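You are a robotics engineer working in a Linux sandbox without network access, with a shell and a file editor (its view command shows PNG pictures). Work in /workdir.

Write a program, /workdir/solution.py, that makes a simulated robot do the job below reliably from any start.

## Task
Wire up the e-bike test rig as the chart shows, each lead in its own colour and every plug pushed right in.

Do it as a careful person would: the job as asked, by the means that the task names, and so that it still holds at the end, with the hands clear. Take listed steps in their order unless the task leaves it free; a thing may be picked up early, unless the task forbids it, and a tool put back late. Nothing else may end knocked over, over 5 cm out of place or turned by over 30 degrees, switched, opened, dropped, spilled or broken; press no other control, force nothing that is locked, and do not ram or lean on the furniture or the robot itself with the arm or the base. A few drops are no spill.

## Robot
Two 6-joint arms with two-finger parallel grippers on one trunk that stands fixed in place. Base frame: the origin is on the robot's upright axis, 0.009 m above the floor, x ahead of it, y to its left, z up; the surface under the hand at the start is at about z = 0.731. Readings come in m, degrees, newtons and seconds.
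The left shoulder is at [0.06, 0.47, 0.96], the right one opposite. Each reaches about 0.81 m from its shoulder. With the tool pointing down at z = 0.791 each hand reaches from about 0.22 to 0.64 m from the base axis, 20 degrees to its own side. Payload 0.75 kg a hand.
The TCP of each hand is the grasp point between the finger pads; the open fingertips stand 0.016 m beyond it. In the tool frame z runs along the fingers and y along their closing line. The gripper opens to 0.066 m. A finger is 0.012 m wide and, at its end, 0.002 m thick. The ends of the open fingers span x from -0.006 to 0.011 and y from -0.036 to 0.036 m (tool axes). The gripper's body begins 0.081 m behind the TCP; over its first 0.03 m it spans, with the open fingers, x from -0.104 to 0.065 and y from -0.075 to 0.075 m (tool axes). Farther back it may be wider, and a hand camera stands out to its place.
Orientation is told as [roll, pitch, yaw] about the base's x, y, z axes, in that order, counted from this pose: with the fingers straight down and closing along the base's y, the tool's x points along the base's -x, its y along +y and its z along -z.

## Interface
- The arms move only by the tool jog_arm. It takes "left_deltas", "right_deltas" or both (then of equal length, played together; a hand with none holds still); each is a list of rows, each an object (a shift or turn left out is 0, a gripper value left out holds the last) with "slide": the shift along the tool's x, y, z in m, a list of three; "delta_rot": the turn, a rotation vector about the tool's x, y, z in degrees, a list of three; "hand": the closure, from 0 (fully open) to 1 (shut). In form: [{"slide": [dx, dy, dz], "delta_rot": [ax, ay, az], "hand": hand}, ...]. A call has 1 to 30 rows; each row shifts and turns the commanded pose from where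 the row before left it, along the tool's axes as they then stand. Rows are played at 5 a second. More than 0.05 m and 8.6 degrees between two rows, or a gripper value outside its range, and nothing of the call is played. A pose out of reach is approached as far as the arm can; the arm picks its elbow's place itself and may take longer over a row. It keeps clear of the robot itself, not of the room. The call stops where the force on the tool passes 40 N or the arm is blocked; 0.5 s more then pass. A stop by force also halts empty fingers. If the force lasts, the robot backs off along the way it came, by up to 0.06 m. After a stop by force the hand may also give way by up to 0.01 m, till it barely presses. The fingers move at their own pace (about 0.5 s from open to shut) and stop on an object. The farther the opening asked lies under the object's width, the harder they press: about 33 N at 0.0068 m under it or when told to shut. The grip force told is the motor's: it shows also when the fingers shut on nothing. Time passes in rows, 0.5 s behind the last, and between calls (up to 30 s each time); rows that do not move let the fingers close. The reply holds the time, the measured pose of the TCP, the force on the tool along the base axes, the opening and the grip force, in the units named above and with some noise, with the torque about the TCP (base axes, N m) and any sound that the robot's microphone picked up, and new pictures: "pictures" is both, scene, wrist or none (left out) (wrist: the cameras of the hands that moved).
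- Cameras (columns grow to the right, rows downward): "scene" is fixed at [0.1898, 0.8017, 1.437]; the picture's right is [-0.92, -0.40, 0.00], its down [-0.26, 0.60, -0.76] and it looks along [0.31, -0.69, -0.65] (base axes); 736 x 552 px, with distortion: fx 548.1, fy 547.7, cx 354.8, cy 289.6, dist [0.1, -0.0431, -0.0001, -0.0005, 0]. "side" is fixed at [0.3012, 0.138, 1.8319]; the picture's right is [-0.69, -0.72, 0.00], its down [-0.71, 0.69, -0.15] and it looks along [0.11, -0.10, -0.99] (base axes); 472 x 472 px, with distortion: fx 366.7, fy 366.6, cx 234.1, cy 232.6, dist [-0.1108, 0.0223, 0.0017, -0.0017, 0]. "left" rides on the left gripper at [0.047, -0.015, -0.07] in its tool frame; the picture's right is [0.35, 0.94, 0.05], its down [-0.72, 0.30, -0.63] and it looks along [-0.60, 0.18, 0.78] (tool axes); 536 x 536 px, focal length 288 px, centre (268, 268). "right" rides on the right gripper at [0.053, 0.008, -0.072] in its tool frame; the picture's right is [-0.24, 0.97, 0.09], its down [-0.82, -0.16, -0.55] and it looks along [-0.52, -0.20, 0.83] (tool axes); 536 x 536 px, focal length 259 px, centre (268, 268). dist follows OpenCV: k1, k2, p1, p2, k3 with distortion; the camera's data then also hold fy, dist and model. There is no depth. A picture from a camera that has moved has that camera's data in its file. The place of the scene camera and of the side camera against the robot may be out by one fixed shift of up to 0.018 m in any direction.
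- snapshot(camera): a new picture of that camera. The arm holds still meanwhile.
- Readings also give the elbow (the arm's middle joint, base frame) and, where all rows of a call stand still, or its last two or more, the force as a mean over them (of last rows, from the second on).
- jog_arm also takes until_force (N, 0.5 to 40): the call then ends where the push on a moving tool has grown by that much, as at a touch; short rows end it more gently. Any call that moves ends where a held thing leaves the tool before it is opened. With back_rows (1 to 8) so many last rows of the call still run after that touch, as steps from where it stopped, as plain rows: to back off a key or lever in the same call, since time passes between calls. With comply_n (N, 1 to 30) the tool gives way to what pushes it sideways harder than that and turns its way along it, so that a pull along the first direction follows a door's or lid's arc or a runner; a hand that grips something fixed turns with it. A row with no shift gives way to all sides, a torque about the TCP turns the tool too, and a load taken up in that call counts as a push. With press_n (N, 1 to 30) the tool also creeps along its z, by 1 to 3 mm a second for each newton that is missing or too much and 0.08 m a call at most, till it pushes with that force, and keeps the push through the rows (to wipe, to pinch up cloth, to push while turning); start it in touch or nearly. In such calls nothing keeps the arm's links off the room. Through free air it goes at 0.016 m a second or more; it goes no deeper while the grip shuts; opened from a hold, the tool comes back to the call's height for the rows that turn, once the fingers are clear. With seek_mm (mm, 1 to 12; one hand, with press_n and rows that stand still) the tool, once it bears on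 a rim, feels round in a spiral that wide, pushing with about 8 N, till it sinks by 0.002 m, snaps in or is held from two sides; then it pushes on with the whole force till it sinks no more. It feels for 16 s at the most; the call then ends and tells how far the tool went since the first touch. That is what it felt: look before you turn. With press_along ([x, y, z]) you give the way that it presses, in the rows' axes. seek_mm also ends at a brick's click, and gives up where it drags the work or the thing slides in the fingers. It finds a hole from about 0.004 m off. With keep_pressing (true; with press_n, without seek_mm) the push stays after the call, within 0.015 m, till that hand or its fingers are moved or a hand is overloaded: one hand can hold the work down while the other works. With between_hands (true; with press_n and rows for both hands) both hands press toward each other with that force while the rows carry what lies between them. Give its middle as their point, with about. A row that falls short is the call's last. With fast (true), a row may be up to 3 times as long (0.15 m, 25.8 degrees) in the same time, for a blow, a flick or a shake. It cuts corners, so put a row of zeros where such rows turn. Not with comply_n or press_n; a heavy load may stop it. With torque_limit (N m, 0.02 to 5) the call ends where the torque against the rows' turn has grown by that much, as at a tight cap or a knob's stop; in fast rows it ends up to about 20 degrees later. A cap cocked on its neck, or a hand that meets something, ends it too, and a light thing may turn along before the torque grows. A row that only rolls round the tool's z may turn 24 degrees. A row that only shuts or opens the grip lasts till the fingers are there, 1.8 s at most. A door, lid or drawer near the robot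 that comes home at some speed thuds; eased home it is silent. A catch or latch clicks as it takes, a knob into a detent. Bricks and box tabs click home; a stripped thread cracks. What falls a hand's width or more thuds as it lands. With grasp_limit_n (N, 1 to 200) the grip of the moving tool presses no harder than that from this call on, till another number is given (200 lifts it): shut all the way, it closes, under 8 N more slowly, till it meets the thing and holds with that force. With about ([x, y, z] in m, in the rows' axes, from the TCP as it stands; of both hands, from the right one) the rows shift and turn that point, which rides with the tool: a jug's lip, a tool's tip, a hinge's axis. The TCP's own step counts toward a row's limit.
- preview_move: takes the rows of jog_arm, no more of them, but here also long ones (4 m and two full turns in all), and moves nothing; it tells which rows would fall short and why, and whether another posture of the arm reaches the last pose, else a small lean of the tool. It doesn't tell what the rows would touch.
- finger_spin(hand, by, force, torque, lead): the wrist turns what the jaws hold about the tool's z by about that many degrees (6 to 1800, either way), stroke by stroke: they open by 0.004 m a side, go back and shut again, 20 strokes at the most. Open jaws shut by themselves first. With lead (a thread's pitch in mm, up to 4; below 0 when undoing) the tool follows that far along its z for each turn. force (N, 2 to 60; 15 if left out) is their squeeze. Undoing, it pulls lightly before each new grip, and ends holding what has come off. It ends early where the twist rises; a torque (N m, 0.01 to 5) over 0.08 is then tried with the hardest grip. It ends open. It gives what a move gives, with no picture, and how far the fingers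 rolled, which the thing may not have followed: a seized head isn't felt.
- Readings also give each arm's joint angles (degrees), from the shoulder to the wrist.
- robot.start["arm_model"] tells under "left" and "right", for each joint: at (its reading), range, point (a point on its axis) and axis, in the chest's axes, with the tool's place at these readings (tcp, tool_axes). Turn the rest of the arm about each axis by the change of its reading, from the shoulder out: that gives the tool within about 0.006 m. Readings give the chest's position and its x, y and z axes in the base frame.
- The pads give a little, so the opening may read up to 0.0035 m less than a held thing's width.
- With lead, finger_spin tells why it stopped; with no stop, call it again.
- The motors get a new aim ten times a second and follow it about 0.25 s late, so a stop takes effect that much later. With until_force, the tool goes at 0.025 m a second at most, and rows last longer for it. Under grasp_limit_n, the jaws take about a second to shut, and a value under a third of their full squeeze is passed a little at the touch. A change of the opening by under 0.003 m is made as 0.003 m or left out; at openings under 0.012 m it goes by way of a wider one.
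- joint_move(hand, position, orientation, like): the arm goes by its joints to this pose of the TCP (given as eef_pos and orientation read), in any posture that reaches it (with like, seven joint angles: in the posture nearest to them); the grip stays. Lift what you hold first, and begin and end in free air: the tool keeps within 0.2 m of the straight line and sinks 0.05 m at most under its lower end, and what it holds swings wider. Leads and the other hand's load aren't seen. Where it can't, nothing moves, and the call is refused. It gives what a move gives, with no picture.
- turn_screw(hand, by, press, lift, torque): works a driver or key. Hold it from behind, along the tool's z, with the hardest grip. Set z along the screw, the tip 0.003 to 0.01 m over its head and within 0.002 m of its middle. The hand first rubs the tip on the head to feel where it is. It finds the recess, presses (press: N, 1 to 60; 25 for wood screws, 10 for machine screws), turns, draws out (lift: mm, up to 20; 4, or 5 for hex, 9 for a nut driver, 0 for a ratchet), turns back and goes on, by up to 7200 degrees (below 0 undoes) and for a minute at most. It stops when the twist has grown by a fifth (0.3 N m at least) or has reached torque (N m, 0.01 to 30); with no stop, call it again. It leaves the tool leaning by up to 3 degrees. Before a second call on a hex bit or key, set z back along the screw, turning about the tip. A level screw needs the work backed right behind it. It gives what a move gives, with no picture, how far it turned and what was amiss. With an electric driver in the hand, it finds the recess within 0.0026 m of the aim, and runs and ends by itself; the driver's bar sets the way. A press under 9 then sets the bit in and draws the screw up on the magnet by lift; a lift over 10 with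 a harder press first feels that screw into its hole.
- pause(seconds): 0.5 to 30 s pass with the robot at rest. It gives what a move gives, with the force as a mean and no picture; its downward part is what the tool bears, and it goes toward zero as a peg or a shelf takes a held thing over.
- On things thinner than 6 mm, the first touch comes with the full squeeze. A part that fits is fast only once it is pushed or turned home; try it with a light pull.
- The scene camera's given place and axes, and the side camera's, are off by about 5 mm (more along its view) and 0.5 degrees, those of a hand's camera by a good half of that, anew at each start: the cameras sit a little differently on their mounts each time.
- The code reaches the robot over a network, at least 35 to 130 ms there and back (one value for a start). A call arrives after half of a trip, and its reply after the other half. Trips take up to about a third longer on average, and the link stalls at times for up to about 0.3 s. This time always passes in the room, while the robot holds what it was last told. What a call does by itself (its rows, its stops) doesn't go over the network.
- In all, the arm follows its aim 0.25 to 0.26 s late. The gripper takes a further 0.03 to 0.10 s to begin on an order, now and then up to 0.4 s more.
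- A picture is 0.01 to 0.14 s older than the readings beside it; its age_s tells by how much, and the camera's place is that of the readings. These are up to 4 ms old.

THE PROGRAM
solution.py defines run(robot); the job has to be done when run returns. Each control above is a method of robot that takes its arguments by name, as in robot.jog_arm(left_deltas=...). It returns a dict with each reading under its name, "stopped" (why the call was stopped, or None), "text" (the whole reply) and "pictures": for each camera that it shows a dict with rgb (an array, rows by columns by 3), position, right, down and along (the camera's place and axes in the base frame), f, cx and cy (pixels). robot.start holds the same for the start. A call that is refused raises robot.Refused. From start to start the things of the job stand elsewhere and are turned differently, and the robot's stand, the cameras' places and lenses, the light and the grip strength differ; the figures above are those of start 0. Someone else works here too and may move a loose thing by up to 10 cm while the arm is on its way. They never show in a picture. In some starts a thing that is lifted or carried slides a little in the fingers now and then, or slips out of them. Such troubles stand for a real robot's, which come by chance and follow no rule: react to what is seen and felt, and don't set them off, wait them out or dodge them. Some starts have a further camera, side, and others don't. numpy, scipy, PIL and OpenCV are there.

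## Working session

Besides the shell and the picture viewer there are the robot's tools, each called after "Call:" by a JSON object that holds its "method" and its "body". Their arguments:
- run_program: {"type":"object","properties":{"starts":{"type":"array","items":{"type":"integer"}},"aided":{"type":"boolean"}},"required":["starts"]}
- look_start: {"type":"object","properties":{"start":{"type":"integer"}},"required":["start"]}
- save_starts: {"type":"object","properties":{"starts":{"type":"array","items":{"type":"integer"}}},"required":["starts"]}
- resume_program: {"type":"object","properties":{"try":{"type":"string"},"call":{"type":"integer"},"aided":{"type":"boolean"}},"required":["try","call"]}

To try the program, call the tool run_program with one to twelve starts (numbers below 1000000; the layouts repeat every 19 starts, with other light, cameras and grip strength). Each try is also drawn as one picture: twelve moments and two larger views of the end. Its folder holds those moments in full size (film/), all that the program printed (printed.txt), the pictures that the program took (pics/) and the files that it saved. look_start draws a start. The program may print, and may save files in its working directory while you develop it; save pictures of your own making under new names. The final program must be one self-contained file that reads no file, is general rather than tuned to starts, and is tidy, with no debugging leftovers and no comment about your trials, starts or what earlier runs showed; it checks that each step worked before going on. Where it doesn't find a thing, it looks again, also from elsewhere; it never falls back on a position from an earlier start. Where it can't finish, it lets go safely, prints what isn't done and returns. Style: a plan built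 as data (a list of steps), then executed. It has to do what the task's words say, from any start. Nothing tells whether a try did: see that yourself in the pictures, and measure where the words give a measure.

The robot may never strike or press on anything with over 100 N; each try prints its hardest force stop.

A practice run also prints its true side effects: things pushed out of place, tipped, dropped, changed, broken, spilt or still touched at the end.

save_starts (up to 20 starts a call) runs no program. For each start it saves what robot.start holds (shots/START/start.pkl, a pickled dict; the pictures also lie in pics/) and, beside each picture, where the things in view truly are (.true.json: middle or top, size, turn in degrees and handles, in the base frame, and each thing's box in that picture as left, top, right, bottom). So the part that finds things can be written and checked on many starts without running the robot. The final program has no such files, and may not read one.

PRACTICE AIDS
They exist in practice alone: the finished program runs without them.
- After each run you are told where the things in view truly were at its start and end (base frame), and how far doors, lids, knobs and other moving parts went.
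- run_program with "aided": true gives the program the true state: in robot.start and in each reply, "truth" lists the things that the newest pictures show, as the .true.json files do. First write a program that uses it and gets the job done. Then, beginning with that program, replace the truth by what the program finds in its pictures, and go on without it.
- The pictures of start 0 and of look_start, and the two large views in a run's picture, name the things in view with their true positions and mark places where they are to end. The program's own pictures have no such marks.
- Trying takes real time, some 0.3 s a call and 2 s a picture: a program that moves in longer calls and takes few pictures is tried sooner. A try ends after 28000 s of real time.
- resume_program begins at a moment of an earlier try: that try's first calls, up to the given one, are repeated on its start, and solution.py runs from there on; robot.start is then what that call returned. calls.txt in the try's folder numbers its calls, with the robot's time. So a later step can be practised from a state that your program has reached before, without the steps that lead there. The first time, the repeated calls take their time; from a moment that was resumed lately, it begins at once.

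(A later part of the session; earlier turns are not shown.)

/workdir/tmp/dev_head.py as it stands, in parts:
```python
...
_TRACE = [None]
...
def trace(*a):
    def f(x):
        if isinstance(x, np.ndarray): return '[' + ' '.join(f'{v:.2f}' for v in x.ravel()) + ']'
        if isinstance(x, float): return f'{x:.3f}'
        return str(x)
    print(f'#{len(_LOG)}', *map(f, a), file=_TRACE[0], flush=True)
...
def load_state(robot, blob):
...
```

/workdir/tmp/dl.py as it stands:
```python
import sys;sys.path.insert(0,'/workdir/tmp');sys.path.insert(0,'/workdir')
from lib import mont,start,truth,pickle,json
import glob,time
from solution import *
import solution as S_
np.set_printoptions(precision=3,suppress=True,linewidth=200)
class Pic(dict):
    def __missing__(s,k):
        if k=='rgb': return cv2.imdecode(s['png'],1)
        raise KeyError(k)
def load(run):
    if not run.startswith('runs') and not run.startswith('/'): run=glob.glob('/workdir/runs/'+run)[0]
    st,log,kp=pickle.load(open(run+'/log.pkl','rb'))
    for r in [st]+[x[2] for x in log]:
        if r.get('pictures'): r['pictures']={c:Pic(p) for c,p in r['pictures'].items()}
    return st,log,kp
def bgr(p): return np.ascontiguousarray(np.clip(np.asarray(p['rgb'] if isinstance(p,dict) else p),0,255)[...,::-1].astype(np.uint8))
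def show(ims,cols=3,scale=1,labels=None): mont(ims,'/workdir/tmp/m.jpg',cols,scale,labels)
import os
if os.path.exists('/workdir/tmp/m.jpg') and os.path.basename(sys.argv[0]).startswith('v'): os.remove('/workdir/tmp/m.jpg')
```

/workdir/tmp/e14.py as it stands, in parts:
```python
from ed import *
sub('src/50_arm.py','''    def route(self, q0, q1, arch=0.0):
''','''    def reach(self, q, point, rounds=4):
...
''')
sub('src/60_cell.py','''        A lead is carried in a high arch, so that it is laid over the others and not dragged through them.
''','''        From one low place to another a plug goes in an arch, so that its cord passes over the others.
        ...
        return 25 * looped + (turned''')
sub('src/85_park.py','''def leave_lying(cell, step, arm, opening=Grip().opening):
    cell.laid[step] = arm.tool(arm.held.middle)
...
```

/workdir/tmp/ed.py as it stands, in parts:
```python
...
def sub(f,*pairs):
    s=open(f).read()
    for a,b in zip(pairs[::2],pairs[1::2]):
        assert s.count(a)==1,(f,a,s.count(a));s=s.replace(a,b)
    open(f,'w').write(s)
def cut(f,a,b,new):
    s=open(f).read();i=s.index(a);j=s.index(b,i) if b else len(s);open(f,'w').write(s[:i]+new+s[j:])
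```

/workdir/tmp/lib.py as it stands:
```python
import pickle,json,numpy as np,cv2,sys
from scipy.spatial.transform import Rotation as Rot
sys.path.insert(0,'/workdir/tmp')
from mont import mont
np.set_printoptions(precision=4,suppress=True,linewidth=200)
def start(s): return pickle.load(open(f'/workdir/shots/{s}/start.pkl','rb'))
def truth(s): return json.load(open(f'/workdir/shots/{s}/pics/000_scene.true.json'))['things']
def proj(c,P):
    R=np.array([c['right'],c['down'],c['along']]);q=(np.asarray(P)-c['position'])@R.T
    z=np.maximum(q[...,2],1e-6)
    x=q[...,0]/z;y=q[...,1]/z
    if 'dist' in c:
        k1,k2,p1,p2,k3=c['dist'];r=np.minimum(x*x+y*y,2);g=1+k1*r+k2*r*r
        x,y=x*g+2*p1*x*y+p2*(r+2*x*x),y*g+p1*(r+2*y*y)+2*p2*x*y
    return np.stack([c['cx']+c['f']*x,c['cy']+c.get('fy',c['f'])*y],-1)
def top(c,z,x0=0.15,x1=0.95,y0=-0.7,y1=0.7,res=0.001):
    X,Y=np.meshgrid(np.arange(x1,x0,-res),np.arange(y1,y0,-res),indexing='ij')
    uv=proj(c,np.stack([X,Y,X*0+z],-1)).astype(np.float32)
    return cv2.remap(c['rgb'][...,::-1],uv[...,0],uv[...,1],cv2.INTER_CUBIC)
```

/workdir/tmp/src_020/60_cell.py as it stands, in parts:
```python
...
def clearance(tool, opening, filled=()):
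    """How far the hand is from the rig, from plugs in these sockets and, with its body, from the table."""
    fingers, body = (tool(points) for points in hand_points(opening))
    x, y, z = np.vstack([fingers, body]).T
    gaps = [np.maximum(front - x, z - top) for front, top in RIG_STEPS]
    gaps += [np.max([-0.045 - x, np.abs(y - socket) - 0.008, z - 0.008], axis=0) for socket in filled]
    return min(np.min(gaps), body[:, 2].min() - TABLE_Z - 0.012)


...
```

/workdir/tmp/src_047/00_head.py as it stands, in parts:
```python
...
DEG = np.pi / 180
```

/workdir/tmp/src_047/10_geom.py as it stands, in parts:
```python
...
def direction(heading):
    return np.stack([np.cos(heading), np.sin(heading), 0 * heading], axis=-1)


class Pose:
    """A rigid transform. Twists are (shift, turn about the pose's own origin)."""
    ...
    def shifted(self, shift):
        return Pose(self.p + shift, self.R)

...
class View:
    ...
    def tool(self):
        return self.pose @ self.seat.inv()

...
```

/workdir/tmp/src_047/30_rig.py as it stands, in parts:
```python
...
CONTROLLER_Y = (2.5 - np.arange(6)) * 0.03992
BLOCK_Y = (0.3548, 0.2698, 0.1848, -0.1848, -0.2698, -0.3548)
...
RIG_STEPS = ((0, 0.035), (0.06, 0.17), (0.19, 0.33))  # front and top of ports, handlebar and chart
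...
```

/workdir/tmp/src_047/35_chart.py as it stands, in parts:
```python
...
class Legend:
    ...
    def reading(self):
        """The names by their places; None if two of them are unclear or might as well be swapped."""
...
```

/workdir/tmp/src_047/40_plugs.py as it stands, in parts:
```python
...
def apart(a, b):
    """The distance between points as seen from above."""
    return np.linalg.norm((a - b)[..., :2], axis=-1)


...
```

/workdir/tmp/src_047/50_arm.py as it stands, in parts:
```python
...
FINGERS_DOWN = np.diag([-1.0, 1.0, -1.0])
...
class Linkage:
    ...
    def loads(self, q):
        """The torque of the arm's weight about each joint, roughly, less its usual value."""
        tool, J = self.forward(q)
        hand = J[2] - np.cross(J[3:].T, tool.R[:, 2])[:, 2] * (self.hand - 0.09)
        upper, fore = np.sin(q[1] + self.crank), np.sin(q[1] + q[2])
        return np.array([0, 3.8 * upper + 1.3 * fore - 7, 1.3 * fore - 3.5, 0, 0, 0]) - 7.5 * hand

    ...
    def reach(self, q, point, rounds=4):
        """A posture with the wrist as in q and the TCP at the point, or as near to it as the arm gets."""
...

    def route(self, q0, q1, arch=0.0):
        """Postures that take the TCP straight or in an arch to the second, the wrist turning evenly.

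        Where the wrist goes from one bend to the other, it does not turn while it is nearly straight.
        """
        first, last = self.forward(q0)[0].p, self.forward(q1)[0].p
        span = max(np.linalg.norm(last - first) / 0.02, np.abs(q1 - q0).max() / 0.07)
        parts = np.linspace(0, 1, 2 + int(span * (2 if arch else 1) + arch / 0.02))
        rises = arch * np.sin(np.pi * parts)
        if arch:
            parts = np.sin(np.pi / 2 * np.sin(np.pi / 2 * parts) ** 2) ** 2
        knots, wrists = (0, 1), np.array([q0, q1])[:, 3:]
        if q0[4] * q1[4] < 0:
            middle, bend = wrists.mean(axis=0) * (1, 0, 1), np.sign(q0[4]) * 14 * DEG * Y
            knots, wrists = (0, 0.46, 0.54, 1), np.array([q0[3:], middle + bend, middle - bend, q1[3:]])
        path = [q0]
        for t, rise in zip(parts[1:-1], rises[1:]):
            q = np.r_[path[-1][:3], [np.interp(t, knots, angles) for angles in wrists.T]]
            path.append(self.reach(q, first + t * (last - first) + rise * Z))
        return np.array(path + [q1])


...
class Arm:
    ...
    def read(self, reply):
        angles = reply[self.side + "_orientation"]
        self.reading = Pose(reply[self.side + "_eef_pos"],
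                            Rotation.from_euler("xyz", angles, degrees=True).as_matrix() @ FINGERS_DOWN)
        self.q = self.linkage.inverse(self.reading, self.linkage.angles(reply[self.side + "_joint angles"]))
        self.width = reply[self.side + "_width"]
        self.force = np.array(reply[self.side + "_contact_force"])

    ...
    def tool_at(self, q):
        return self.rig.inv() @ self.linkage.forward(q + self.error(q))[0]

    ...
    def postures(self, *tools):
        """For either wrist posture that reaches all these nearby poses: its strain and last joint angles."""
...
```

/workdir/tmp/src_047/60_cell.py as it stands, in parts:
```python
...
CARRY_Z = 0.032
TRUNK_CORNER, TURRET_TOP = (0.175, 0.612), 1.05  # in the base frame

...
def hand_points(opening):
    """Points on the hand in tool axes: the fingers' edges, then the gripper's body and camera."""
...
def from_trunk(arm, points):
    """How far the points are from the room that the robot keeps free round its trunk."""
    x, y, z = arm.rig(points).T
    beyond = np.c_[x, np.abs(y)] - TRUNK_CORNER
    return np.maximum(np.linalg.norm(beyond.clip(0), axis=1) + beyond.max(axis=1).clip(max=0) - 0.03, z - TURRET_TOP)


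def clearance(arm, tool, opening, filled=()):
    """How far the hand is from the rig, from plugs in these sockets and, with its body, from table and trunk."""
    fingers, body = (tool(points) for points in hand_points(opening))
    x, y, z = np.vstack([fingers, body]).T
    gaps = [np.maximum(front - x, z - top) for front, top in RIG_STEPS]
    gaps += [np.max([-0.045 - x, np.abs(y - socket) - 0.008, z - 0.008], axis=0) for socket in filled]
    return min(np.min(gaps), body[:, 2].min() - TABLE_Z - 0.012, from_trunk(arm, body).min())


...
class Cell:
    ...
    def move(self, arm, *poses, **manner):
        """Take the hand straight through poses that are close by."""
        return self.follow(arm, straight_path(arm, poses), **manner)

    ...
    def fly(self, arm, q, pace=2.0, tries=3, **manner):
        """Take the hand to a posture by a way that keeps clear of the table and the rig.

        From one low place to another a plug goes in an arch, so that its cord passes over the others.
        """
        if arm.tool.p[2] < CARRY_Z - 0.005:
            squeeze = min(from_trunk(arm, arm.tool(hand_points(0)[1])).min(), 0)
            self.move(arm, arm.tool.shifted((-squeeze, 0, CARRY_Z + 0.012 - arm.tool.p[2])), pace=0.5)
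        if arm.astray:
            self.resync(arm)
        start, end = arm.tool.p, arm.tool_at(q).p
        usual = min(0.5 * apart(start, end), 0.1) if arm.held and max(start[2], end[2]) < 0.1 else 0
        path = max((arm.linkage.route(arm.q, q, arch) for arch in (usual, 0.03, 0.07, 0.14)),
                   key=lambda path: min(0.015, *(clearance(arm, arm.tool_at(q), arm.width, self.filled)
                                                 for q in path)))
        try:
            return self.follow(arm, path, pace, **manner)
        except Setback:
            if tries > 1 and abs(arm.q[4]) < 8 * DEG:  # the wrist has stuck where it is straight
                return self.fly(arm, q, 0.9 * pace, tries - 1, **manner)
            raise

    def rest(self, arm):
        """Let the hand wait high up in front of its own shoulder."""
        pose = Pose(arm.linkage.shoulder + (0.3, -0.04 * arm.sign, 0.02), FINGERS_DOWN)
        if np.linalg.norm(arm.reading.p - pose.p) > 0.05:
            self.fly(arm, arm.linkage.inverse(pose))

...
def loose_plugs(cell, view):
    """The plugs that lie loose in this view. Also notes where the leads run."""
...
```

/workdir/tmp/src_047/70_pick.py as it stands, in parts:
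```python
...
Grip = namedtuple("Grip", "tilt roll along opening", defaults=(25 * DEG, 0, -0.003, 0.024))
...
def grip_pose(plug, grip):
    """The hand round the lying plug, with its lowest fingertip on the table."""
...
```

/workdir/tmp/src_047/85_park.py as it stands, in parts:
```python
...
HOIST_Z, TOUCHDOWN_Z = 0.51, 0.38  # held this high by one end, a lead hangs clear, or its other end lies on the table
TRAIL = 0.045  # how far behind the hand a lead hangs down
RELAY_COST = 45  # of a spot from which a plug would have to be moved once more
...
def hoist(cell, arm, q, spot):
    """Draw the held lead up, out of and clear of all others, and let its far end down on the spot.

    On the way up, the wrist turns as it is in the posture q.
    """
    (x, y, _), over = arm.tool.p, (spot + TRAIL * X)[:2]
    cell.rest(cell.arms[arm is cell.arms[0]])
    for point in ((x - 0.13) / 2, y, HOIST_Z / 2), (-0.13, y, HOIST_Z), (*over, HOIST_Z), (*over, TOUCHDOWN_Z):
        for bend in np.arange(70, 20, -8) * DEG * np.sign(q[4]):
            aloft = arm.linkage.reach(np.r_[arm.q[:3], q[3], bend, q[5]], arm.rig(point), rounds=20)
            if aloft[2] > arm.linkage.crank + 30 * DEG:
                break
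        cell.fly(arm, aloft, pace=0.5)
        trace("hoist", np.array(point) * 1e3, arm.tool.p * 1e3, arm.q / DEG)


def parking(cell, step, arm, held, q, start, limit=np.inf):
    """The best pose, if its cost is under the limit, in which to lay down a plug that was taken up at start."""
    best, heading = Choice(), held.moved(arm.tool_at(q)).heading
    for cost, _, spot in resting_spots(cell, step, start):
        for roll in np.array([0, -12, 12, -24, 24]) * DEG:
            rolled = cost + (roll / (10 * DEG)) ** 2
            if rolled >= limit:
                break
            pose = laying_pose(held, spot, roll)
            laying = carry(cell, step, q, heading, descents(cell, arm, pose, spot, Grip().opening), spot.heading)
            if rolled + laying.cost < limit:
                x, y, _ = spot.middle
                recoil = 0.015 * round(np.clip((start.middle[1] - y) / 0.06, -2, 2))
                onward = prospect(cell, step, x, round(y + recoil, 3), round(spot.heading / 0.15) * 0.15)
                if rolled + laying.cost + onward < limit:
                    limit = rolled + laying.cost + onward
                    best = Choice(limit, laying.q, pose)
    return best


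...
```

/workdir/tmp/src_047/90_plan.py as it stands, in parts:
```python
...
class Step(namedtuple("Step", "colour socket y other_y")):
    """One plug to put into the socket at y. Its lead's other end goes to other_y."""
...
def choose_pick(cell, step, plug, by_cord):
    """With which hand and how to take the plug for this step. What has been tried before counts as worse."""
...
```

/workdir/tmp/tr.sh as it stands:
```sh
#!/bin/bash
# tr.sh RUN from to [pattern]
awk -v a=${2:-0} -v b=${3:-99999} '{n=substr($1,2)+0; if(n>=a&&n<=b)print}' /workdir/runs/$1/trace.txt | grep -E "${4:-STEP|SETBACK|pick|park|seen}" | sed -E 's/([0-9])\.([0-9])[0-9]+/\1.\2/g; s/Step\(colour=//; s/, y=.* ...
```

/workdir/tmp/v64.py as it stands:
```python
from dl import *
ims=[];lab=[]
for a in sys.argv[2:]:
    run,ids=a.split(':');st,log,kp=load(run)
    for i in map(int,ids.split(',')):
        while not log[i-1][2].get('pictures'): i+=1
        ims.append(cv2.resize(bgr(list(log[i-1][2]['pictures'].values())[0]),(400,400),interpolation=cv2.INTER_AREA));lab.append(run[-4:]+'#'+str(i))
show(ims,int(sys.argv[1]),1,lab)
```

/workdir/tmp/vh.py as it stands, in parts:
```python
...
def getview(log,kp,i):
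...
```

View /workdir/tmp/m.jpg

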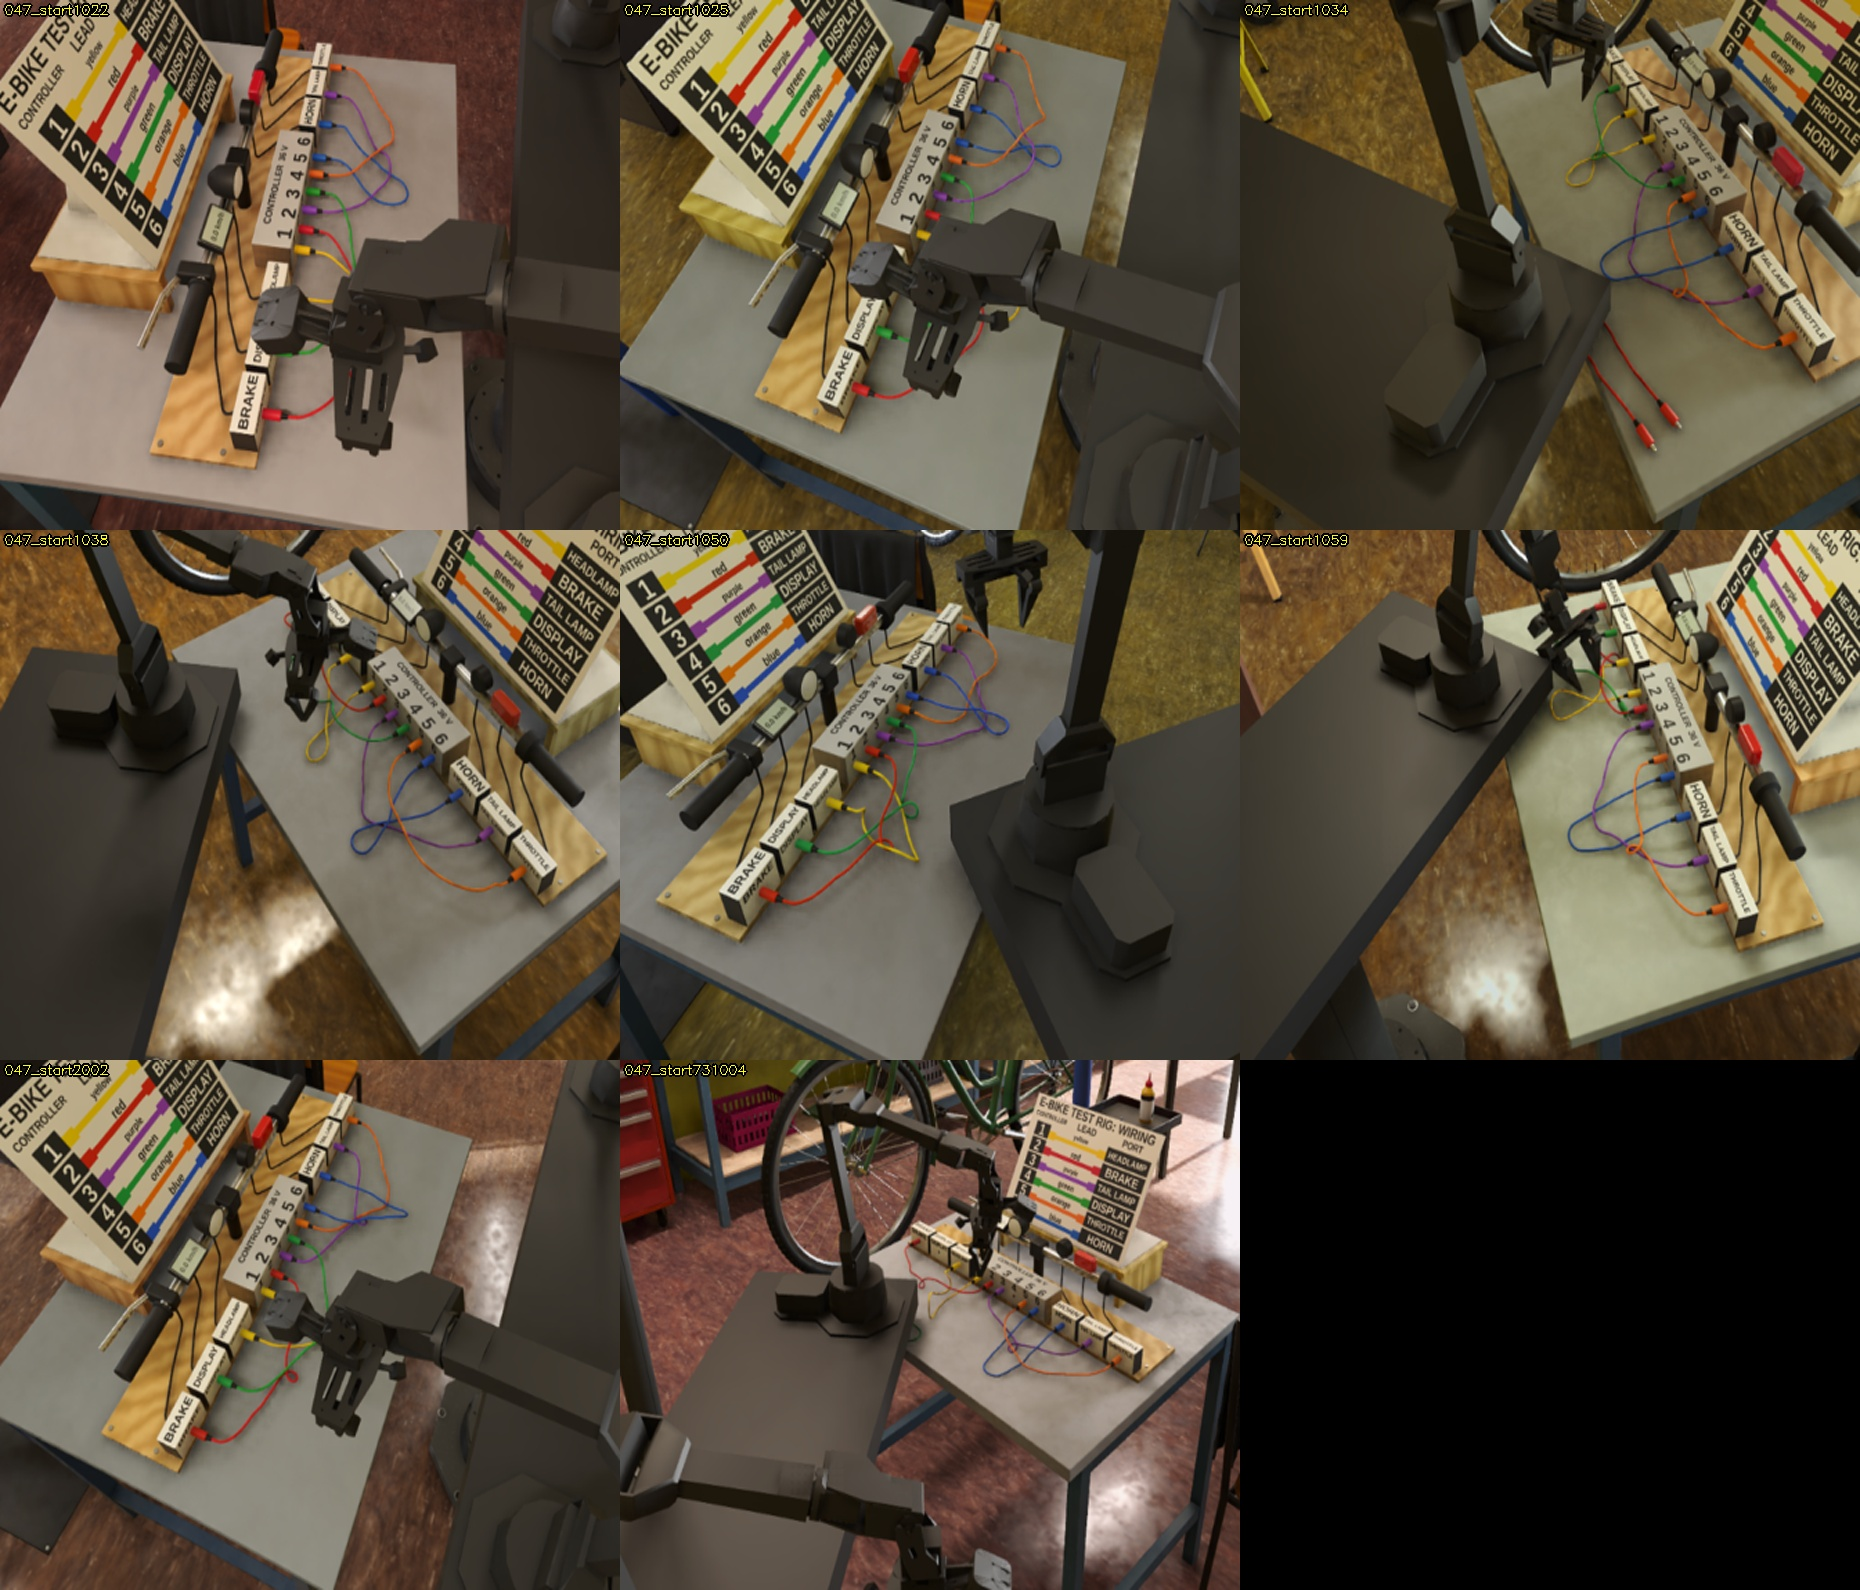

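```bash
cd /workdir/tmp; cat > t63.py <<'E'
from dl import *
import re
rows=[]
for d in sorted(glob.glob('/workdir/runs/0*')):
    n=int(d.split('/')[-1][:3])
    if not int(sys.argv[1])<=n<=int(sys.argv[2]): continue
    try: L=open(d+'/trace.txt').read().split('\n');st,log,kp=load(d);rig=Pose(*pickle.loads(kp['state',min(k[1] for k in kp if k[0]=='state')])[0]['left']['rig'])
    except: continue
    col=None;sp=None;prev=[]
    for l in L:
        m=re.search(r"STEP Step\(colour='(\w+)'.* y=(?:np.float64\()?([-\d.]+)\)?, other_y=(?:np.float64\()?([-\d.]+)",l)
        if m: col,y,oy=m[1],float(m[2])*1e3,float(m[3])*1e3
        m=re.match(r"#(\d+) hoist \[(.*?)\] \[(.*?)\] \[(.*?)\]",l)
        if m:
            p=np.array(m[2].split(),float)
            if abs(p[2]-380)<1:
                c=log[int(m[1])-1];h='left' if 'left_deltas' in c[1] else 'right'
                ax=rig.R.T@Rotation.from_euler('xyz',c[2][h+'_orientation'],degrees=True).as_matrix()@FINGERS_DOWN@(.906,0,.423)
                sp=(col,y,oy,p,np.array(m[3].split(),float),m[1],ax)
        if ' park ' in l or 'SETBACK' in l and 'not right in' not in l: sp=None
        if sp and ' loose ' in l:
            m=re.search(sp[0]+r"\(([-\d]+),([-\d]+),[-\d.]+,([-\d]+),[-\d]+,(\d+)",l)
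            if m:
                rows.append((d.split('/')[-1],sp[5],sp[0],sp[1],*sp[4][:2],float(m[1]),float(m[2]),float(m[3]),*sp[6]));sp=None
pickle.dump(rows,open('land.pkl','wb'))
E
python3 t63.py 38 47; python3 - <<'E'
import pickle,numpy as np
np.set_printoptions(precision=2,suppress=True,linewidth=200)
rows=pickle.load(open('land.pkl','rb'));A=np.array([r[3:] for r in rows])
out=A[:,1:3]-np.c_[np.full(len(A),-45),A[:,0]];r=np.linalg.norm(out,axis=1);u=out/r[:,None]
d=A[:,3:5]-A[:,1:3];print(len(A),np.percentile(A[:,6:],(0,10,50,90,100),axis=0))
for k in (0,1):
    M=np.c_[np.ones(len(A)),A[:,6:9],u[:,k],u[:,1]*A[:,7]];c=np.linalg.lstsq(M,d[:,k],rcond=None)[0];print(c,np.std(d[:,k]),np.std(d[:,k]-M@c))
n=[i for i,r in enumerate(rows) if r[0].startswith('047')]
for i in sorted(n,key=lambda i:A[i,3]): print(rows[i][:3],A[i])
E
```

```text
206 [[-0.16 -0.84  0.04]
 [ 0.73 -0.46  0.18]
 [ 0.87  0.05  0.31]
 [ 0.93  0.5   0.59]
 [ 0.97  0.85  0.84]]
[  2.41 -76.91  -1.54  -4.53 -53.09   4.61] 27.70684450603957 25.864233006724245
[ 26.63  -7.49 -92.48 -16.05 -17.68 -26.45] 57.65491852942268 33.813233943861455
('047_start1050', '214', 'orange') [ -59.88 -116.91 -277.79 -249.   -218.    147.      0.62    0.29    0.73]
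('047_start1022', '524', 'green') [ 269.8  -119.6    13.86 -209.     79.   -104.      0.91   -0.06    0.41]
('047_start1038', '520', 'orange') [ -59.88 -118.26 -277.17 -208.   -185.    177.      0.93    0.04    0.36]
('047_start2002', '35', 'orange') [ -59.88 -125.45 -287.09 -206.   -311.    -98.      0.75   -0.01    0.67]
('047_start1022', '58', 'blue') [ -99.8  -111.86   89.92 -197.     96.   -128.      0.86    0.1     0.5 ]
('047_start1022', '440', 'red') [  59.88 -151.26  208.37 -187.    232.     87.      0.89   -0.08    0.45]
('047_start2002', '118', 'yellow') [  99.8  -111.44  304.86 -186.    264.     97.      0.9     0.42    0.15]
('047_start1050', '36', 'yellow') [  99.8  -122.29 -158.57 -181.   -129.    -94.      0.87   -0.38    0.29]
('047_start1034', '421', 'green') [ 269.8  -124.69   -2.92 -178.     59.    -94.      0.86   -0.46    0.22]
('047_start1038', '205', 'blue') [ -99.8  -118.28 -301.79 -176.   -245.    -99.      0.94    0.05    0.33]
('047_start731004', '207', 'blue') [ -99.8  -119.28 -292.93 -174.   -333.    -79.      0.93    0.1     0.36]
('047_start1038', '36', 'yellow') [  99.8  -101.35 -139.85 -171.    -91.    -92.      0.92   -0.32    0.21]
('047_start2002', '401', 'purple') [-269.8  -133.01   -7.76 -170.    -87.     92.      0.64    0.07    0.77]
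('047_start1059', '439', 'orange') [ -59.88 -110.92 -279.16 -168.   -201.    -91.      0.93    0.01    0.37]
('047_start1022', '352', 'orange') [ -59.88 -118.44 -291.81 -167.   -204.    -65.      0.9    -0.41    0.16]
('047_start1025', '199', 'green') [ 269.8  -111.32    0.25 -167.    110.    -62.      0.93   -0.26    0.26]
('047_start1025', '286', 'red') [  59.88 -115.31  279.52 -167.    201.     64.      0.73    0.59    0.34]
('047_start1022', '269', 'purple') [-269.8   -91.83   -8.72 -162.     -1.     84.      0.91    0.18    0.38]
('047_start1038', '345', 'green') [ 269.8  -117.61   16.01 -162.     80.   -170.      0.52   -0.82    0.26]
('047_start1025', '369', 'purple') [-269.8  -124.72    4.98 -161.    -16.     74.      0.81    0.14    0.57]
('047_start1050', '297', 'blue') [ -99.8  -117.85 -297.15 -160.   -287.    -92.      0.93    0.05    0.37]
('047_start2002', '513', 'green') [ 269.8  -110.87   22.5  -158.     35.    -85.      0.93   -0.24    0.29]
('047_start2002', '319', 'red') [  59.88 -120.36  287.68 -156.    224.     81.      0.66    0.62    0.43]
('047_start1038', '118', 'purple') [-269.8   -98.45  -23.31 -155.    -91.     65.      0.95    0.29    0.08]
('047_start1025', '32', 'blue') [ -99.8  -105.32 -284.46 -153.   -261.    -86.      0.82   -0.02    0.57]
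('047_start1059', '230', 'red') [  59.88 -110.24 -215.13 -153.   -144.    -84.      0.89   -0.32    0.32]
('047_start1038', '433', 'red') [  59.88 -118.85 -242.03 -151.   -213.    -79.      0.9    -0.11    0.42]
('047_start731004', '447', 'orange') [ -59.88 -121.02 -274.9  -150.   -286.   -102.      0.91    0.06    0.41]
('047_start731004', '38', 'yellow') [  99.8  -101.71 -153.12 -141.   -107.    -79.      0.89   -0.32    0.32]
('047_start1059', '37', 'yellow') [  99.8   -89.6  -137.9  -140.    -57.    -78.      0.89   -0.34    0.31]
('047_start1050', '125', 'purple') [-269.8   -98.04   -2.52 -139.    -57.     61.      0.84    0.49    0.22]
('047_start1025', '116', 'yellow') [  99.8  -111.36  302.87 -135.    256.     56.      0.81    0.54    0.24]
('047_start731004', '118', 'purple') [-269.8   -95.59  -27.52 -135.    -99.     86.      0.8     0.52    0.3 ]
('047_start731004', '292', 'red') [  59.88 -100.15  315.99 -135.    185.     58.      0.38    0.85    0.36]
('047_start1022', '176', 'yellow') [  99.8  -119.66  291.32 -132.    263.     83.      0.91    0.33    0.25]
('047_start1050', '464', 'red') [  59.88  -98.68  317.05 -131.    195.     72.      0.35    0.78    0.52]
('047_start1034', '42', 'yellow') [  99.8  -117.9   306.74 -128.    301.    112.      0.66   -0.36    0.66]
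('047_start1050', '379', 'green') [ 269.8  -123.52   -6.03 -125.    126.    -72.      0.5    -0.84    0.22]
('047_start1025', '452', 'orange') [ -59.88 -116.83 -281.61 -123.   -302.    -75.      0.79   -0.07    0.61]
('047_start1059', '142', 'blue') [ -99.8   -90.47 -319.81 -122.   -322.    -71.      0.94    0.06    0.33]
('047_start2002', '192', 'blue') [ -99.8   -90.29  222.48 -122.    216.     81.      0.79    0.59    0.14]
('047_start1034', '324', 'blue') [ -99.8  -110.25 -314.72 -117.   -223.    -33.      0.46   -0.74    0.48]
('047_start1059', '315', 'purple') [-269.8   -71.23    0.58 -116.    -75.     50.      0.88    0.45    0.17]
('047_start1034', '132', 'purple') [-269.8   -91.64    2.85 -113.   -153.     57.      0.39    0.81    0.43]
('047_start1034', '218', 'orange') [ -59.88  -90.55 -293.26 -110.   -156.    -76.      0.43   -0.76    0.48]
('047_start1059', '517', 'green') [ 269.8  -100.32   -1.99  -32.     95.    -85.     -0.16   -0.52    0.84]
```

```bash
cd /workdir/tmp; ./tr.sh ../runs/047_start731004 335 365 'STEP|pick|SETB|grasp|haul|park|!!|hoist|entry|retilt' 250 40; cat > t64.py <<'E'
from vh import *
class Rb: Refused=KeyError
S_._TRACE[0]=open('/dev/null','w')
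def cellat(run,i):
    st,log,kp=load(run);k=max(k[1] for k in kp if k[0]=='state' and k[1]<=i)
    r=Rb();r.start={**st,**log[i-1][2]};cell,_=S_.load_state(r,kp['state',k]);return cell,log,kp
if __name__=='__main__':
  for run,i,side in (('047_start1059',579,0),('047_start1059',580,0),('047_start1059',590,0),('047_start731004',350,0),('047_start731004',359,0)):
    cell,log,kp=cellat(run,i);arm=cell.arms[side]
    body=arm.tool(hand_points(0)[1]);k=from_trunk(arm,body).argmin()
    print(run,i,arm.q/DEG,arm.reading.p,arm.tool.p,from_trunk(arm,body).min(),hand_points(0)[1][k],arm.rig(body[k]),'wrist',arm.reading((0,0,-arm.linkage.hand)),arm.linkage.shoulder,arm.linkage.hand)
  print(arm.linkage.low/DEG,arm.linkage.high/DEG)
E
python3 t64.py
```

```text
#341 pick 1.4 left [-122.6 69.1 -29.3] 51.9 [25.0 0.0 -3.0] True [4.1 1.0 143.5 37.9 43.8 51.9]
#348 grasp -3.0 30.0 11.6
#350 !! 533.9 left hand out of reach, approached as far as the arm can: row 7 (row 7: the arm would meet the robot's body; short by 0.0 m and 2.0 degrees)
#350 SETBACK a move was cut short (out of reach)
#356 STEP 'red', 'BRAKE'
#358 pick 36.2 left [-106.9 164.8 -30.9] 40.9 [0.0 28.0 -60.0] False [25.3 6.9 137.2 16.4 60.4 106.1]
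#359 !! 552.1 left hand out of reach, approached as far as the arm can: row 9 (row 9: the arm would meet the robot's body; short by 0.0 m and 4.0 degrees)
#359 SETBACK a move was cut short (out of reach)
#359 STEP 'red', 'BRAKE'
#361 pick 17.7 left [-107.1 164.7 -30.7] 40.2 [0.0 18.0 2.0] True [40.4 5.6 134.2 15.9 53.6 118.3]
047_start1059 579 [ 76.142  15.329 146.5   -67.907  39.07  -24.769] [0.229 0.669 0.786] [-0.093  0.184  0.   ] 0.0017672203888364005 [ 0.035  0.035 -0.1  ] [0.19  0.64  0.888] wrist [0.115 0.694 0.948] [0.06 0.47 0.96] 0.19971985379526014
047_start1059 580 [ 76.17   17.596 146.947 -71.068  37.989 -21.171] [0.228 0.667 0.776] [-0.095  0.182 -0.009] -0.0006295834068815384 [ 0.035  0.035 -0.1  ] [0.19  0.638 0.878] wrist [0.114 0.691 0.939] [0.06 0.47 0.96] 0.19971985379526014
047_start1059 590 [ 76.17   17.596 146.947 -71.068  37.989 -21.171] [0.228 0.667 0.776] [-0.095  0.182 -0.009] -0.0006295834068815384 [ 0.035  0.035 -0.1  ] [0.19  0.638 0.878] wrist [0.114 0.691 0.939] [0.06 0.47 0.96] 0.19971985379526014
047_start731004 350 [ 37.987 -14.869 160.584  80.389  18.988  62.935] [0.215 0.673 0.855] [-0.113  0.159  0.074] -0.057449739818629136 [-0.104 -0.03  -0.125] [0.148 0.525 0.895] wrist [0.178 0.562 1.017] [0.06 0.47 0.96] 0.19971755055577864
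047_start731004 359 [ 26.33    5.923 136.641  16.415  62.065 102.94 ] [0.213 0.602 0.837] [-0.173  0.108  0.057] 0.008743045931617302 [ 0.035 -0.035 -0.07 ] [0.211 0.627 0.918] wrist [0.305 0.591 1.014] [0.06 0.47 0.96] 0.19971755055577864
[-175. -104.    2. -175. -105. -175.] [175.  70. 178. 175. 126. 175.]
```

```bash
cd /workdir/tmp; grep -l "robot's body" ../runs/*/trace.txt | head -20; cat > t65.py <<'E'
from t64 import *
import re
def box(P):
    b=np.c_[P[:,0]-.175,np.abs(P[:,1])-.612,np.abs(P[:,2]-.803)-.03];return np.linalg.norm(b.clip(0),axis=1)+b.max(1).clip(max=0)
for f in sorted(glob.glob('/workdir/runs/0[34]*/trace.txt')):
    ids=[int(m) for m in re.findall(r"#(\d+) !! .*robot's body",open(f).read())][:2]
    for i in ids:
        try: cell,log,kp=cellat(f[:-10],i)
        except Exception as e: print(f,e);continue
        arm=cell.arms['right_deltas' in log[i-1][1]]
        F,B=(arm.reading(p) for p in hand_points(arm.width))
        print(f[14:-10],i,arm.q/DEG,arm.width,box(F).min(),box(B).min(),apart(np.r_[F,B],arm.linkage.shoulder).min())
E
python3 t65.py | head -30; python3 v64.py 3 047_start731004:506,508,510,512,514,516
```

```text
../runs/020_start7/trace.txt
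../runs/025_start11/trace.txt
../runs/047_start1059/trace.txt
../runs/047_start731004/trace.txt
047_start1059 580 [ 76.17   17.596 146.947 -71.068  37.989 -21.171] 0.0549 0.005581505823848976 0.03652690822195974 0.16779118633519938
047_start1059 581 [ 76.17   17.596 146.947 -71.068  37.989 -21.171] 0.0549 0.005581505823848976 0.03652690822195974 0.16779118633519938
047_start731004 350 [ 37.987 -14.869 160.584  80.389  18.988  62.935] 0.0116 0.04925485785321026 0.025239202272808542 0.10717250469582147
047_start731004 359 [ 26.33    5.923 136.641  16.415  62.065 102.94 ] 0.0356 0.012865955125418937 0.09437036789622597 0.16692043181748936
```

View /workdir/runs/047_start1059/film/11_1359s.png

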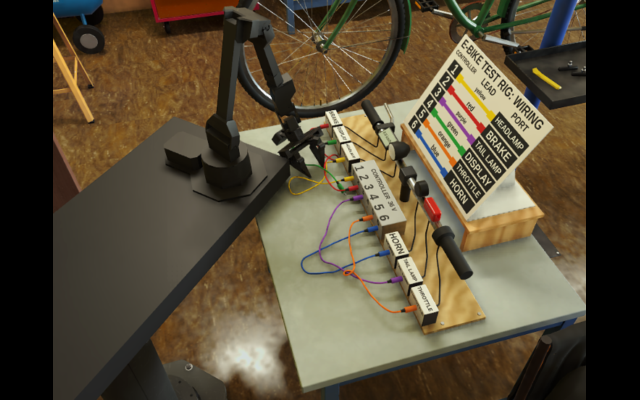

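```bash
cd /workdir/tmp; python3 - <<'E'
from ed import *
sub('src/60_cell.py',
'TRUNK_CORNER, TURRET_TOP = (0.175, 0.612), 1.05  # in the base frame','TRUNK_CORNER = (0.175, 0.612, 0.84)  # of its top, in the base frame\nTURRET_RADIUS = 0.1',
'''    x, y, z = arm.rig(points).T
    beyond = np.c_[x, np.abs(y)] - TRUNK_CORNER
    return np.maximum(np.linalg.norm(beyond.clip(0), axis=1) + beyond.max(axis=1).clip(max=0) - 0.03, z - TURRET_TOP)
''','''    points, shoulder = arm.rig(points), arm.linkage.shoulder
    beyond = np.c_[points[:, 0], np.abs(points[:, 1:])] - TRUNK_CORNER
    turret = np.maximum(apart(points, shoulder), (points - shoulder)[:, 2]) - TURRET_RADIUS
    return np.minimum(np.linalg.norm(beyond.clip(0), axis=1) + beyond.max(axis=1).clip(max=0), turret) - 0.018
''',
'''with its body, from table and trunk."""
    fingers, body = (tool(points) for points in hand_points(opening))
    x, y, z = np.vstack([fingers, body]).T
    gaps = [np.maximum(front - x, z - top) for front, top in RIG_STEPS]
''','''with its body, from the table."""
    fingers, body = (tool(points) for points in hand_points(opening))
    x, y, z = np.vstack([fingers, body]).T
    gaps = [from_trunk(arm, np.c_[x, y, z])] + [np.maximum(front - x, z - top) for front, top in RIG_STEPS]
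''',
'How far the hand is from the rig, from plugs','How far the hand is from trunk and rig, from plugs',
', from_trunk(arm, body).min())',')',
'''        if arm.tool.p[2] < CARRY_Z - 0.005:
            squeeze = min(from_trunk(arm, arm.tool(hand_points(0)[1])).min(), 0)
            self.move(arm, arm.tool.shifted((-squeeze, 0, CARRY_Z + 0.012 - arm.tool.p[2])), pace=0.5)
''','''        if from_trunk(arm, arm.tool(np.vstack(hand_points(arm.width)))).min() < 0:
            self.move(arm, arm.tool.shifted(0.025 * direction(arm.q[0]) @ arm.rig.R + 0.005 * Z), pace=0.3)
        if arm.tool.p[2] < CARRY_Z - 0.005:
            self.move(arm, arm.tool.shifted((CARRY_Z + 0.012 - arm.tool.p[2]) * Z), pace=0.5)
''',
'''        path = max((arm.linkage.route(arm.q, q, arch) for arch in (usual, 0.03, 0.07, 0.14)),
''','''        arches = usual * Z, 0.03 * Z, 0.07 * Z, 0.14 * Z, 0.08 * Z + 0.05 * X, 0.14 * Z + 0.1 * X
        path = max((arm.linkage.route(arm.q, q, arm.rig.R @ arch) for arch in arches),
''')
sub('src/50_arm.py','def route(self, q0, q1, arch=0.0):','def route(self, q0, q1, arch=(0, 0, 0)):',
'''        parts = np.linspace(0, 1, 2 + int(span * (2 if arch else 1) + arch / 0.02))
        rises = arch * np.sin(np.pi * parts)
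        if arch:
''','''        parts = np.linspace(0, 1, 2 + int(span * (2 if any(arch) else 1) + np.linalg.norm(arch) / 0.02))
        rises = np.outer(np.sin(np.pi * parts), arch)
        if any(arch):
''','(last - first) + rise * Z','(last - first) + rise')
sub('src/85_park.py','TRAIL = 0.045  # how far behind the hand a lead hangs down','TRAIL = 0.055  # how far behind a held plug its lead hangs down')
cut('src/85_park.py','    (x, y, _), over = arm.tool.p','def parking','''    def aloft(*point):
        for bend in np.arange(70, 20, -8) * DEG * np.sign(q[4]):
            posture = arm.linkage.reach(np.r_[arm.q[:3], q[3], bend, q[5]], arm.rig(point), rounds=20)
            if posture[2] > arm.linkage.crank + 30 * DEG:
                break
        return posture

    x, y, _ = arm.tool.p
    over = spot + TRAIL * arm.tool_at(aloft(*spot[:2], TOUCHDOWN_Z)).R @ arm.held.axis
    cell.rest(cell.arms[arm is cell.arms[0]])
    for point in (((x - 0.13) / 2, y, HOIST_Z / 2), (-0.13, y, HOIST_Z), (*over[:2], HOIST_Z),
                  (*over[:2], TOUCHDOWN_Z)):
        cell.fly(arm, aloft(*point), pace=0.5)
        trace("hoist", np.array(point) * 1e3, arm.tool.p * 1e3, arm.q / DEG)


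''')
E
cat ed.py; cd ..; ./mk.sh tmp/full.py; grep -n -A26 'def hoist' src/85_park.py; ./tmp/tr.sh runs/047_start731004 519 520 'loose' 200 3;  ./tmp/tr.sh runs/047_start1034 490 491 'loose' 200 3
```

```text
import os;os.chdir('/workdir')
def sub(f,*pairs):
    s=open(f).read()
    for a,b in zip(pairs[::2],pairs[1::2]):
        assert s.count(a)==1,(f,a,s.count(a));s=s.replace(a,b)
    open(f,'w').write(s)
def cut(f,a,b,new):
    s=open(f).read();i=s.index(a);j=s.index(b,i) if b else len(s);open(f,'w').write(s[:i]+new+s[j:])
154:def hoist(cell, arm, q, spot):
155-    """Draw the held lead up, out of and clear of all others, and let its far end down on the spot.
156-
157-    On the way up, the wrist turns as it is in the posture q.
158-    """
159-    def aloft(*point):
160-        for bend in np.arange(70, 20, -8) * DEG * np.sign(q[4]):
161-            posture = arm.linkage.reach(np.r_[arm.q[:3], q[3], bend, q[5]], arm.rig(point), rounds=20)
162-            if posture[2] > arm.linkage.crank + 30 * DEG:
163-                break
164-        return posture
165-
166-    x, y, _ = arm.tool.p
167-    over = spot + TRAIL * arm.tool_at(aloft(*spot[:2], TOUCHDOWN_Z)).R @ arm.held.axis
168-    cell.rest(cell.arms[arm is cell.arms[0]])
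169-    for point in (((x - 0.13) / 2, y, HOIST_Z / 2), (-0.13, y, HOIST_Z), (*over[:2], HOIST_Z),
170-                  (*over[:2], TOUCHDOWN_Z)):
171-        cell.fly(arm, aloft(*point), pace=0.5)
172-        trace("hoist", np.array(point) * 1e3, arm.tool.p * 1e3, arm.q / DEG)
173-
174-
175-def parking(cell, step, arm, held, q, start, limit=np.inf):
176-    """The best pose, if its cost is under the limit, in which to lay down a plug that was taken up at start."""
177-    best, heading = Choice(), held.moved(arm.tool_at(q)).heading
178-    for cost, _, spot in resting_spots(cell, step, start):
179-        for roll in np.array([0, -12, 12, -24, 24]) * DEG:
180-            rolled = cost + (roll / (10 * DEG)) ** 2awk: fatal: cannot open file `/workdir/runs/runs/047_start731004/trace.txt' for reading: No such file or directory
awk: fatal: cannot open file `/workdir/runs/runs/047_start1034/trace.txt' for reading: No such file or directory
```

```bash
cd /workdir/tmp; cat > t66.py <<'E'
from t64 import *
for run,i,step,side in (('047_start731004',520,Step('green','D',BLOCK_Y[1],CONTROLLER_Y[3]),0),('047_start1034',491,Step('red','c2',CONTROLLER_Y[1],BLOCK_Y[0]),1),('047_start1059',505,Step('green','D',BLOCK_Y[1],CONTROLLER_Y[3]),0)):
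    cell,log,kp=cellat(run,i-1);arm=cell.arms[side]
    plugs=[p for p in loose_plugs(cell,getview(log,kp,i)) if p.colour==step.colour]
    for p in plugs:
        c=choose_pick(cell,step,p,False);print(run,p.middle,p.heading/DEG,arm.rig(p.middle),c.cost,c.q is not None and (c.q/DEG,np.array(c.what.grip[:3])/(DEG,DEG,.001),c.what.direct))
        for t in (35,25,12,0,-15):
            s=''
            for r in (-40,-28,-20,-10,0,10,20,28,40):
                pose=grip_pose(p,Grip(t*DEG,r*DEG));hover=pose.shifted(.07*Z-.03*direction(p.heading))
                s+=f"{len(list(arm.postures(pose,hover)))}/{clearance(arm,pose,.024)*1e3:4.0f}/{clearance(arm,hover,.036)*1e3:4.0f}  "
            print(f'{t:4}',s)
E
python3 t66.py
```

```text
047_start731004 [-0.254  0.285 -0.03 ] 84.52071384798539 [0.022 0.647 0.752] inf False
  35 0/ -99/-104  0/ -95/ -91  0/ -95/ -81  0/ -92/ -70  1/ -87/ -64  1/ -81/ -56  2/ -76/ -46  2/ -73/ -36  2/ -69/ -29  
  25 0/ -98/-109  0/ -87/ -95  0/ -78/ -84  0/ -69/ -68  1/ -64/ -54  2/ -63/ -46  2/ -61/ -35  2/ -62/ -27  2/ -59/ -24  
  12 0/-100/-109  0/ -93/-101  0/ -83/ -89  1/ -67/ -71  2/ -49/ -52  2/ -41/ -39  2/ -42/ -26  2/ -44/ -25  2/ -43/ -24  
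   0 2/ -73/-103  2/ -73/-102  2/ -68/ -92  1/ -56/ -72  1/ -38/ -50  2/ -26/ -34  2/ -21/ -26  2/ -24/ -26  2/ -24/ -24  
 -15 2/ -62/ -75  2/ -47/ -73  2/ -41/ -67  1/ -32/ -55  1/ -23/ -39  1/ -12/ -27  1/  -1/ -26  1/   0/ -25  2/   2/ -21  
047_start731004 [-0.206  0.282 -0.03 ] 84.5625434603708 [0.055 0.681 0.752] inf False
  35 0/ -71/ -59  0/ -69/ -45  0/ -67/ -40  1/ -63/ -33  1/ -60/ -24  2/ -56/ -15  2/ -52/ -13  2/ -49/ -12  2/ -43/  -9  
  25 0/ -77/ -62  0/ -74/ -47  1/ -71/ -36  1/ -67/ -28  2/ -63/ -18  2/ -57/  -7  2/ -51/  -2  2/ -45/   2  2/ -37/   5  
  12 0/ -69/ -72  2/ -56/ -55  1/ -49/ -41  1/ -41/ -23  2/ -36/  -7  2/ -34/  -2  2/ -28/   3  2/ -28/   6  2/ -23/  10  
   0 2/ -62/ -82  2/ -48/ -62  1/ -35/ -47  1/ -22/ -25  1/ -14/  -3  1/ -12/   1  2/  -9/   5  2/  -7/   8  2/   1/  10  
 -15 2/ -40/ -60  2/ -23/ -48  1/ -14/ -36  1/  -4/ -15  2/   7/   2  1/  17/   6  1/  23/   9  1/  28/  10  1/  20/  12  
047_start1034 [-0.27  -0.368 -0.028] -78.45603659466623 [ 0.039 -0.722  0.755] 16.960267223909412 (array([ -78.785,    2.467,  138.746,  -19.941,   49.634, -128.191]), array([  0., -18.,   2.]), True)
  35 2/ -48/ -37  2/ -49/ -30  2/ -48/ -26  2/ -50/ -35  1/ -50/ -44  1/ -55/ -52  0/ -62/ -59  0/ -68/ -63  0/ -79/ -69  
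  25 2/ -30/ -19  2/ -35/  -9  2/ -38/ -14  2/ -42/ -25  2/ -45/ -37  1/ -48/ -48  2/ -51/ -57  2/ -53/ -63  2/ -58/ -68  
  12 2/ -10/   3  2/ -17/  11  2/ -22/   2  2/ -28/  -8  2/ -33/ -22  1/ -39/ -34  2/ -44/ -43  2/ -47/ -47  2/ -52/ -49  
   0 2/  13/  27  2/   6/  30  2/   1/  20  2/  -5/   8  1/ -12/  -2  1/ -18/ -13  2/ -26/ -20  2/ -35/ -22  2/ -43/ -22  
 -15 2/  20/  49  2/  33/  48  2/  39/  46  1/  31/  33  1/  21/  21  1/  12/  13  2/  -1/   8  2/ -12/   6  2/ -25/   6  
047_start1034 [-0.224 -0.358 -0.027] -74.455375761648 [ 0.081 -0.742  0.756] 9.01155374937323 (array([ -82.544,   -1.005,  140.769,   -1.98 ,   38.298, -148.614]), array([0., 0., 2.]), True)
  35 2/ -34/ -24  2/ -40/ -21  2/ -41/ -19  2/ -45/ -17  1/ -50/ -16  1/ -55/ -21  1/ -62/ -29  2/ -65/ -34  0/ -68/ -40  
  25 2/ -20/  -5  2/ -21/  -1  2/ -23/  -0  2/ -23/   3  2/ -26/  -7  1/ -29/ -19  2/ -36/ -29  2/ -44/ -36  2/ -58/ -45  
  12 2/   6/  20  2/  -1/  23  2/  -5/  26  2/ -10/  21  2/ -14/   6  0/ -19/  -9  2/ -23/ -20  2/ -26/ -28  2/ -35/ -35  
   0 2/  28/  45  2/  21/  48  2/  16/  48  2/  10/  35  1/   2/  24  1/  -5/   9  2/ -10/  -2  2/ -14/  -8  2/ -20/ -12  
 -15 2/  20/  70  2/  33/  68  1/  40/  68  1/  46/  58  1/  36/  45  1/  27/  34  1/  16/  26  2/   7/  22  2/   0/  18  
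047_start1059 [-0.263  0.385 -0.034] 91.09517108834945 [-0.036  0.688  0.751] 35.51161813487242 (array([ 92.495,   5.154, 138.193,  19.84 ,  58.073, 125.368]), array([ 0., 26.,  2.]), True)
  35 0/ -80/ -80  0/ -69/ -74  0/ -67/ -68  0/ -65/ -61  1/ -62/ -52  2/ -60/ -43  2/ -57/ -34  2/ -54/ -31  2/ -49/ -36  
  25 2/ -75/ -83  2/ -71/ -76  2/ -68/ -70  1/ -64/ -59  2/ -59/ -47  2/ -53/ -34  2/ -47/ -24  2/ -42/ -18  2/ -34/ -20  
  12 2/ -69/ -63  2/ -56/ -62  2/ -49/ -57  1/ -41/ -48  2/ -36/ -35  2/ -31/ -19  2/ -28/  -9  2/ -24/  -0  2/ -12/   9  
   0 2/ -51/ -37  2/ -36/ -37  2/ -28/ -35  1/ -19/ -28  1/ -14/ -16  1/ -10/  -5  2/  -6/   8  2/  -1/  15  2/  11/  18  
 -15 2/ -37/ -17  2/ -23/  -8  2/ -13/  -6  1/   0/  -1  0/  10/   7  1/  19/  13  1/  28/  16  2/  30/  17  2/  17/  19  
047_start1059 [-0.214  0.386 -0.034] 91.27735926377139 [-0.003  0.723  0.751] 11.26153664281426 (array([ 94.229,   0.816, 138.805,   7.065,  47.581, 135.537]), array([0., 9., 2.]), True)
  35 0/ -66/ -37  0/ -61/ -31  1/ -57/ -26  1/ -51/ -21  2/ -44/ -17  2/ -37/ -16  2/ -29/ -14  2/ -23/ -13  2/ -14/ -12  
  25 0/ -59/ -45  2/ -45/ -35  0/ -37/ -26  0/ -29/ -14  2/ -24/  -1  2/ -19/   7  2/ -14/   6  2/  -6/   6  2/   2/   6  
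  12 2/ -43/ -47  2/ -36/ -35  2/ -30/ -25  0/ -23/ -10  2/ -14/   7  2/  -5/  22  2/   5/  34  2/  12/  37  2/  24/  37  
   0 2/ -41/ -32  2/ -32/ -22  2/ -24/ -13  1/ -14/   2  1/  -2/  20  1/  11/  34  2/  24/  47  2/  33/  51  2/  33/  53  
 -15 2/ -31/  -1  2/ -13/   6  2/  -2/  13  1/  14/  24  2/  28/  38  1/  43/  48  1/  38/  52  1/  30/  53  2/  18/  55  
```

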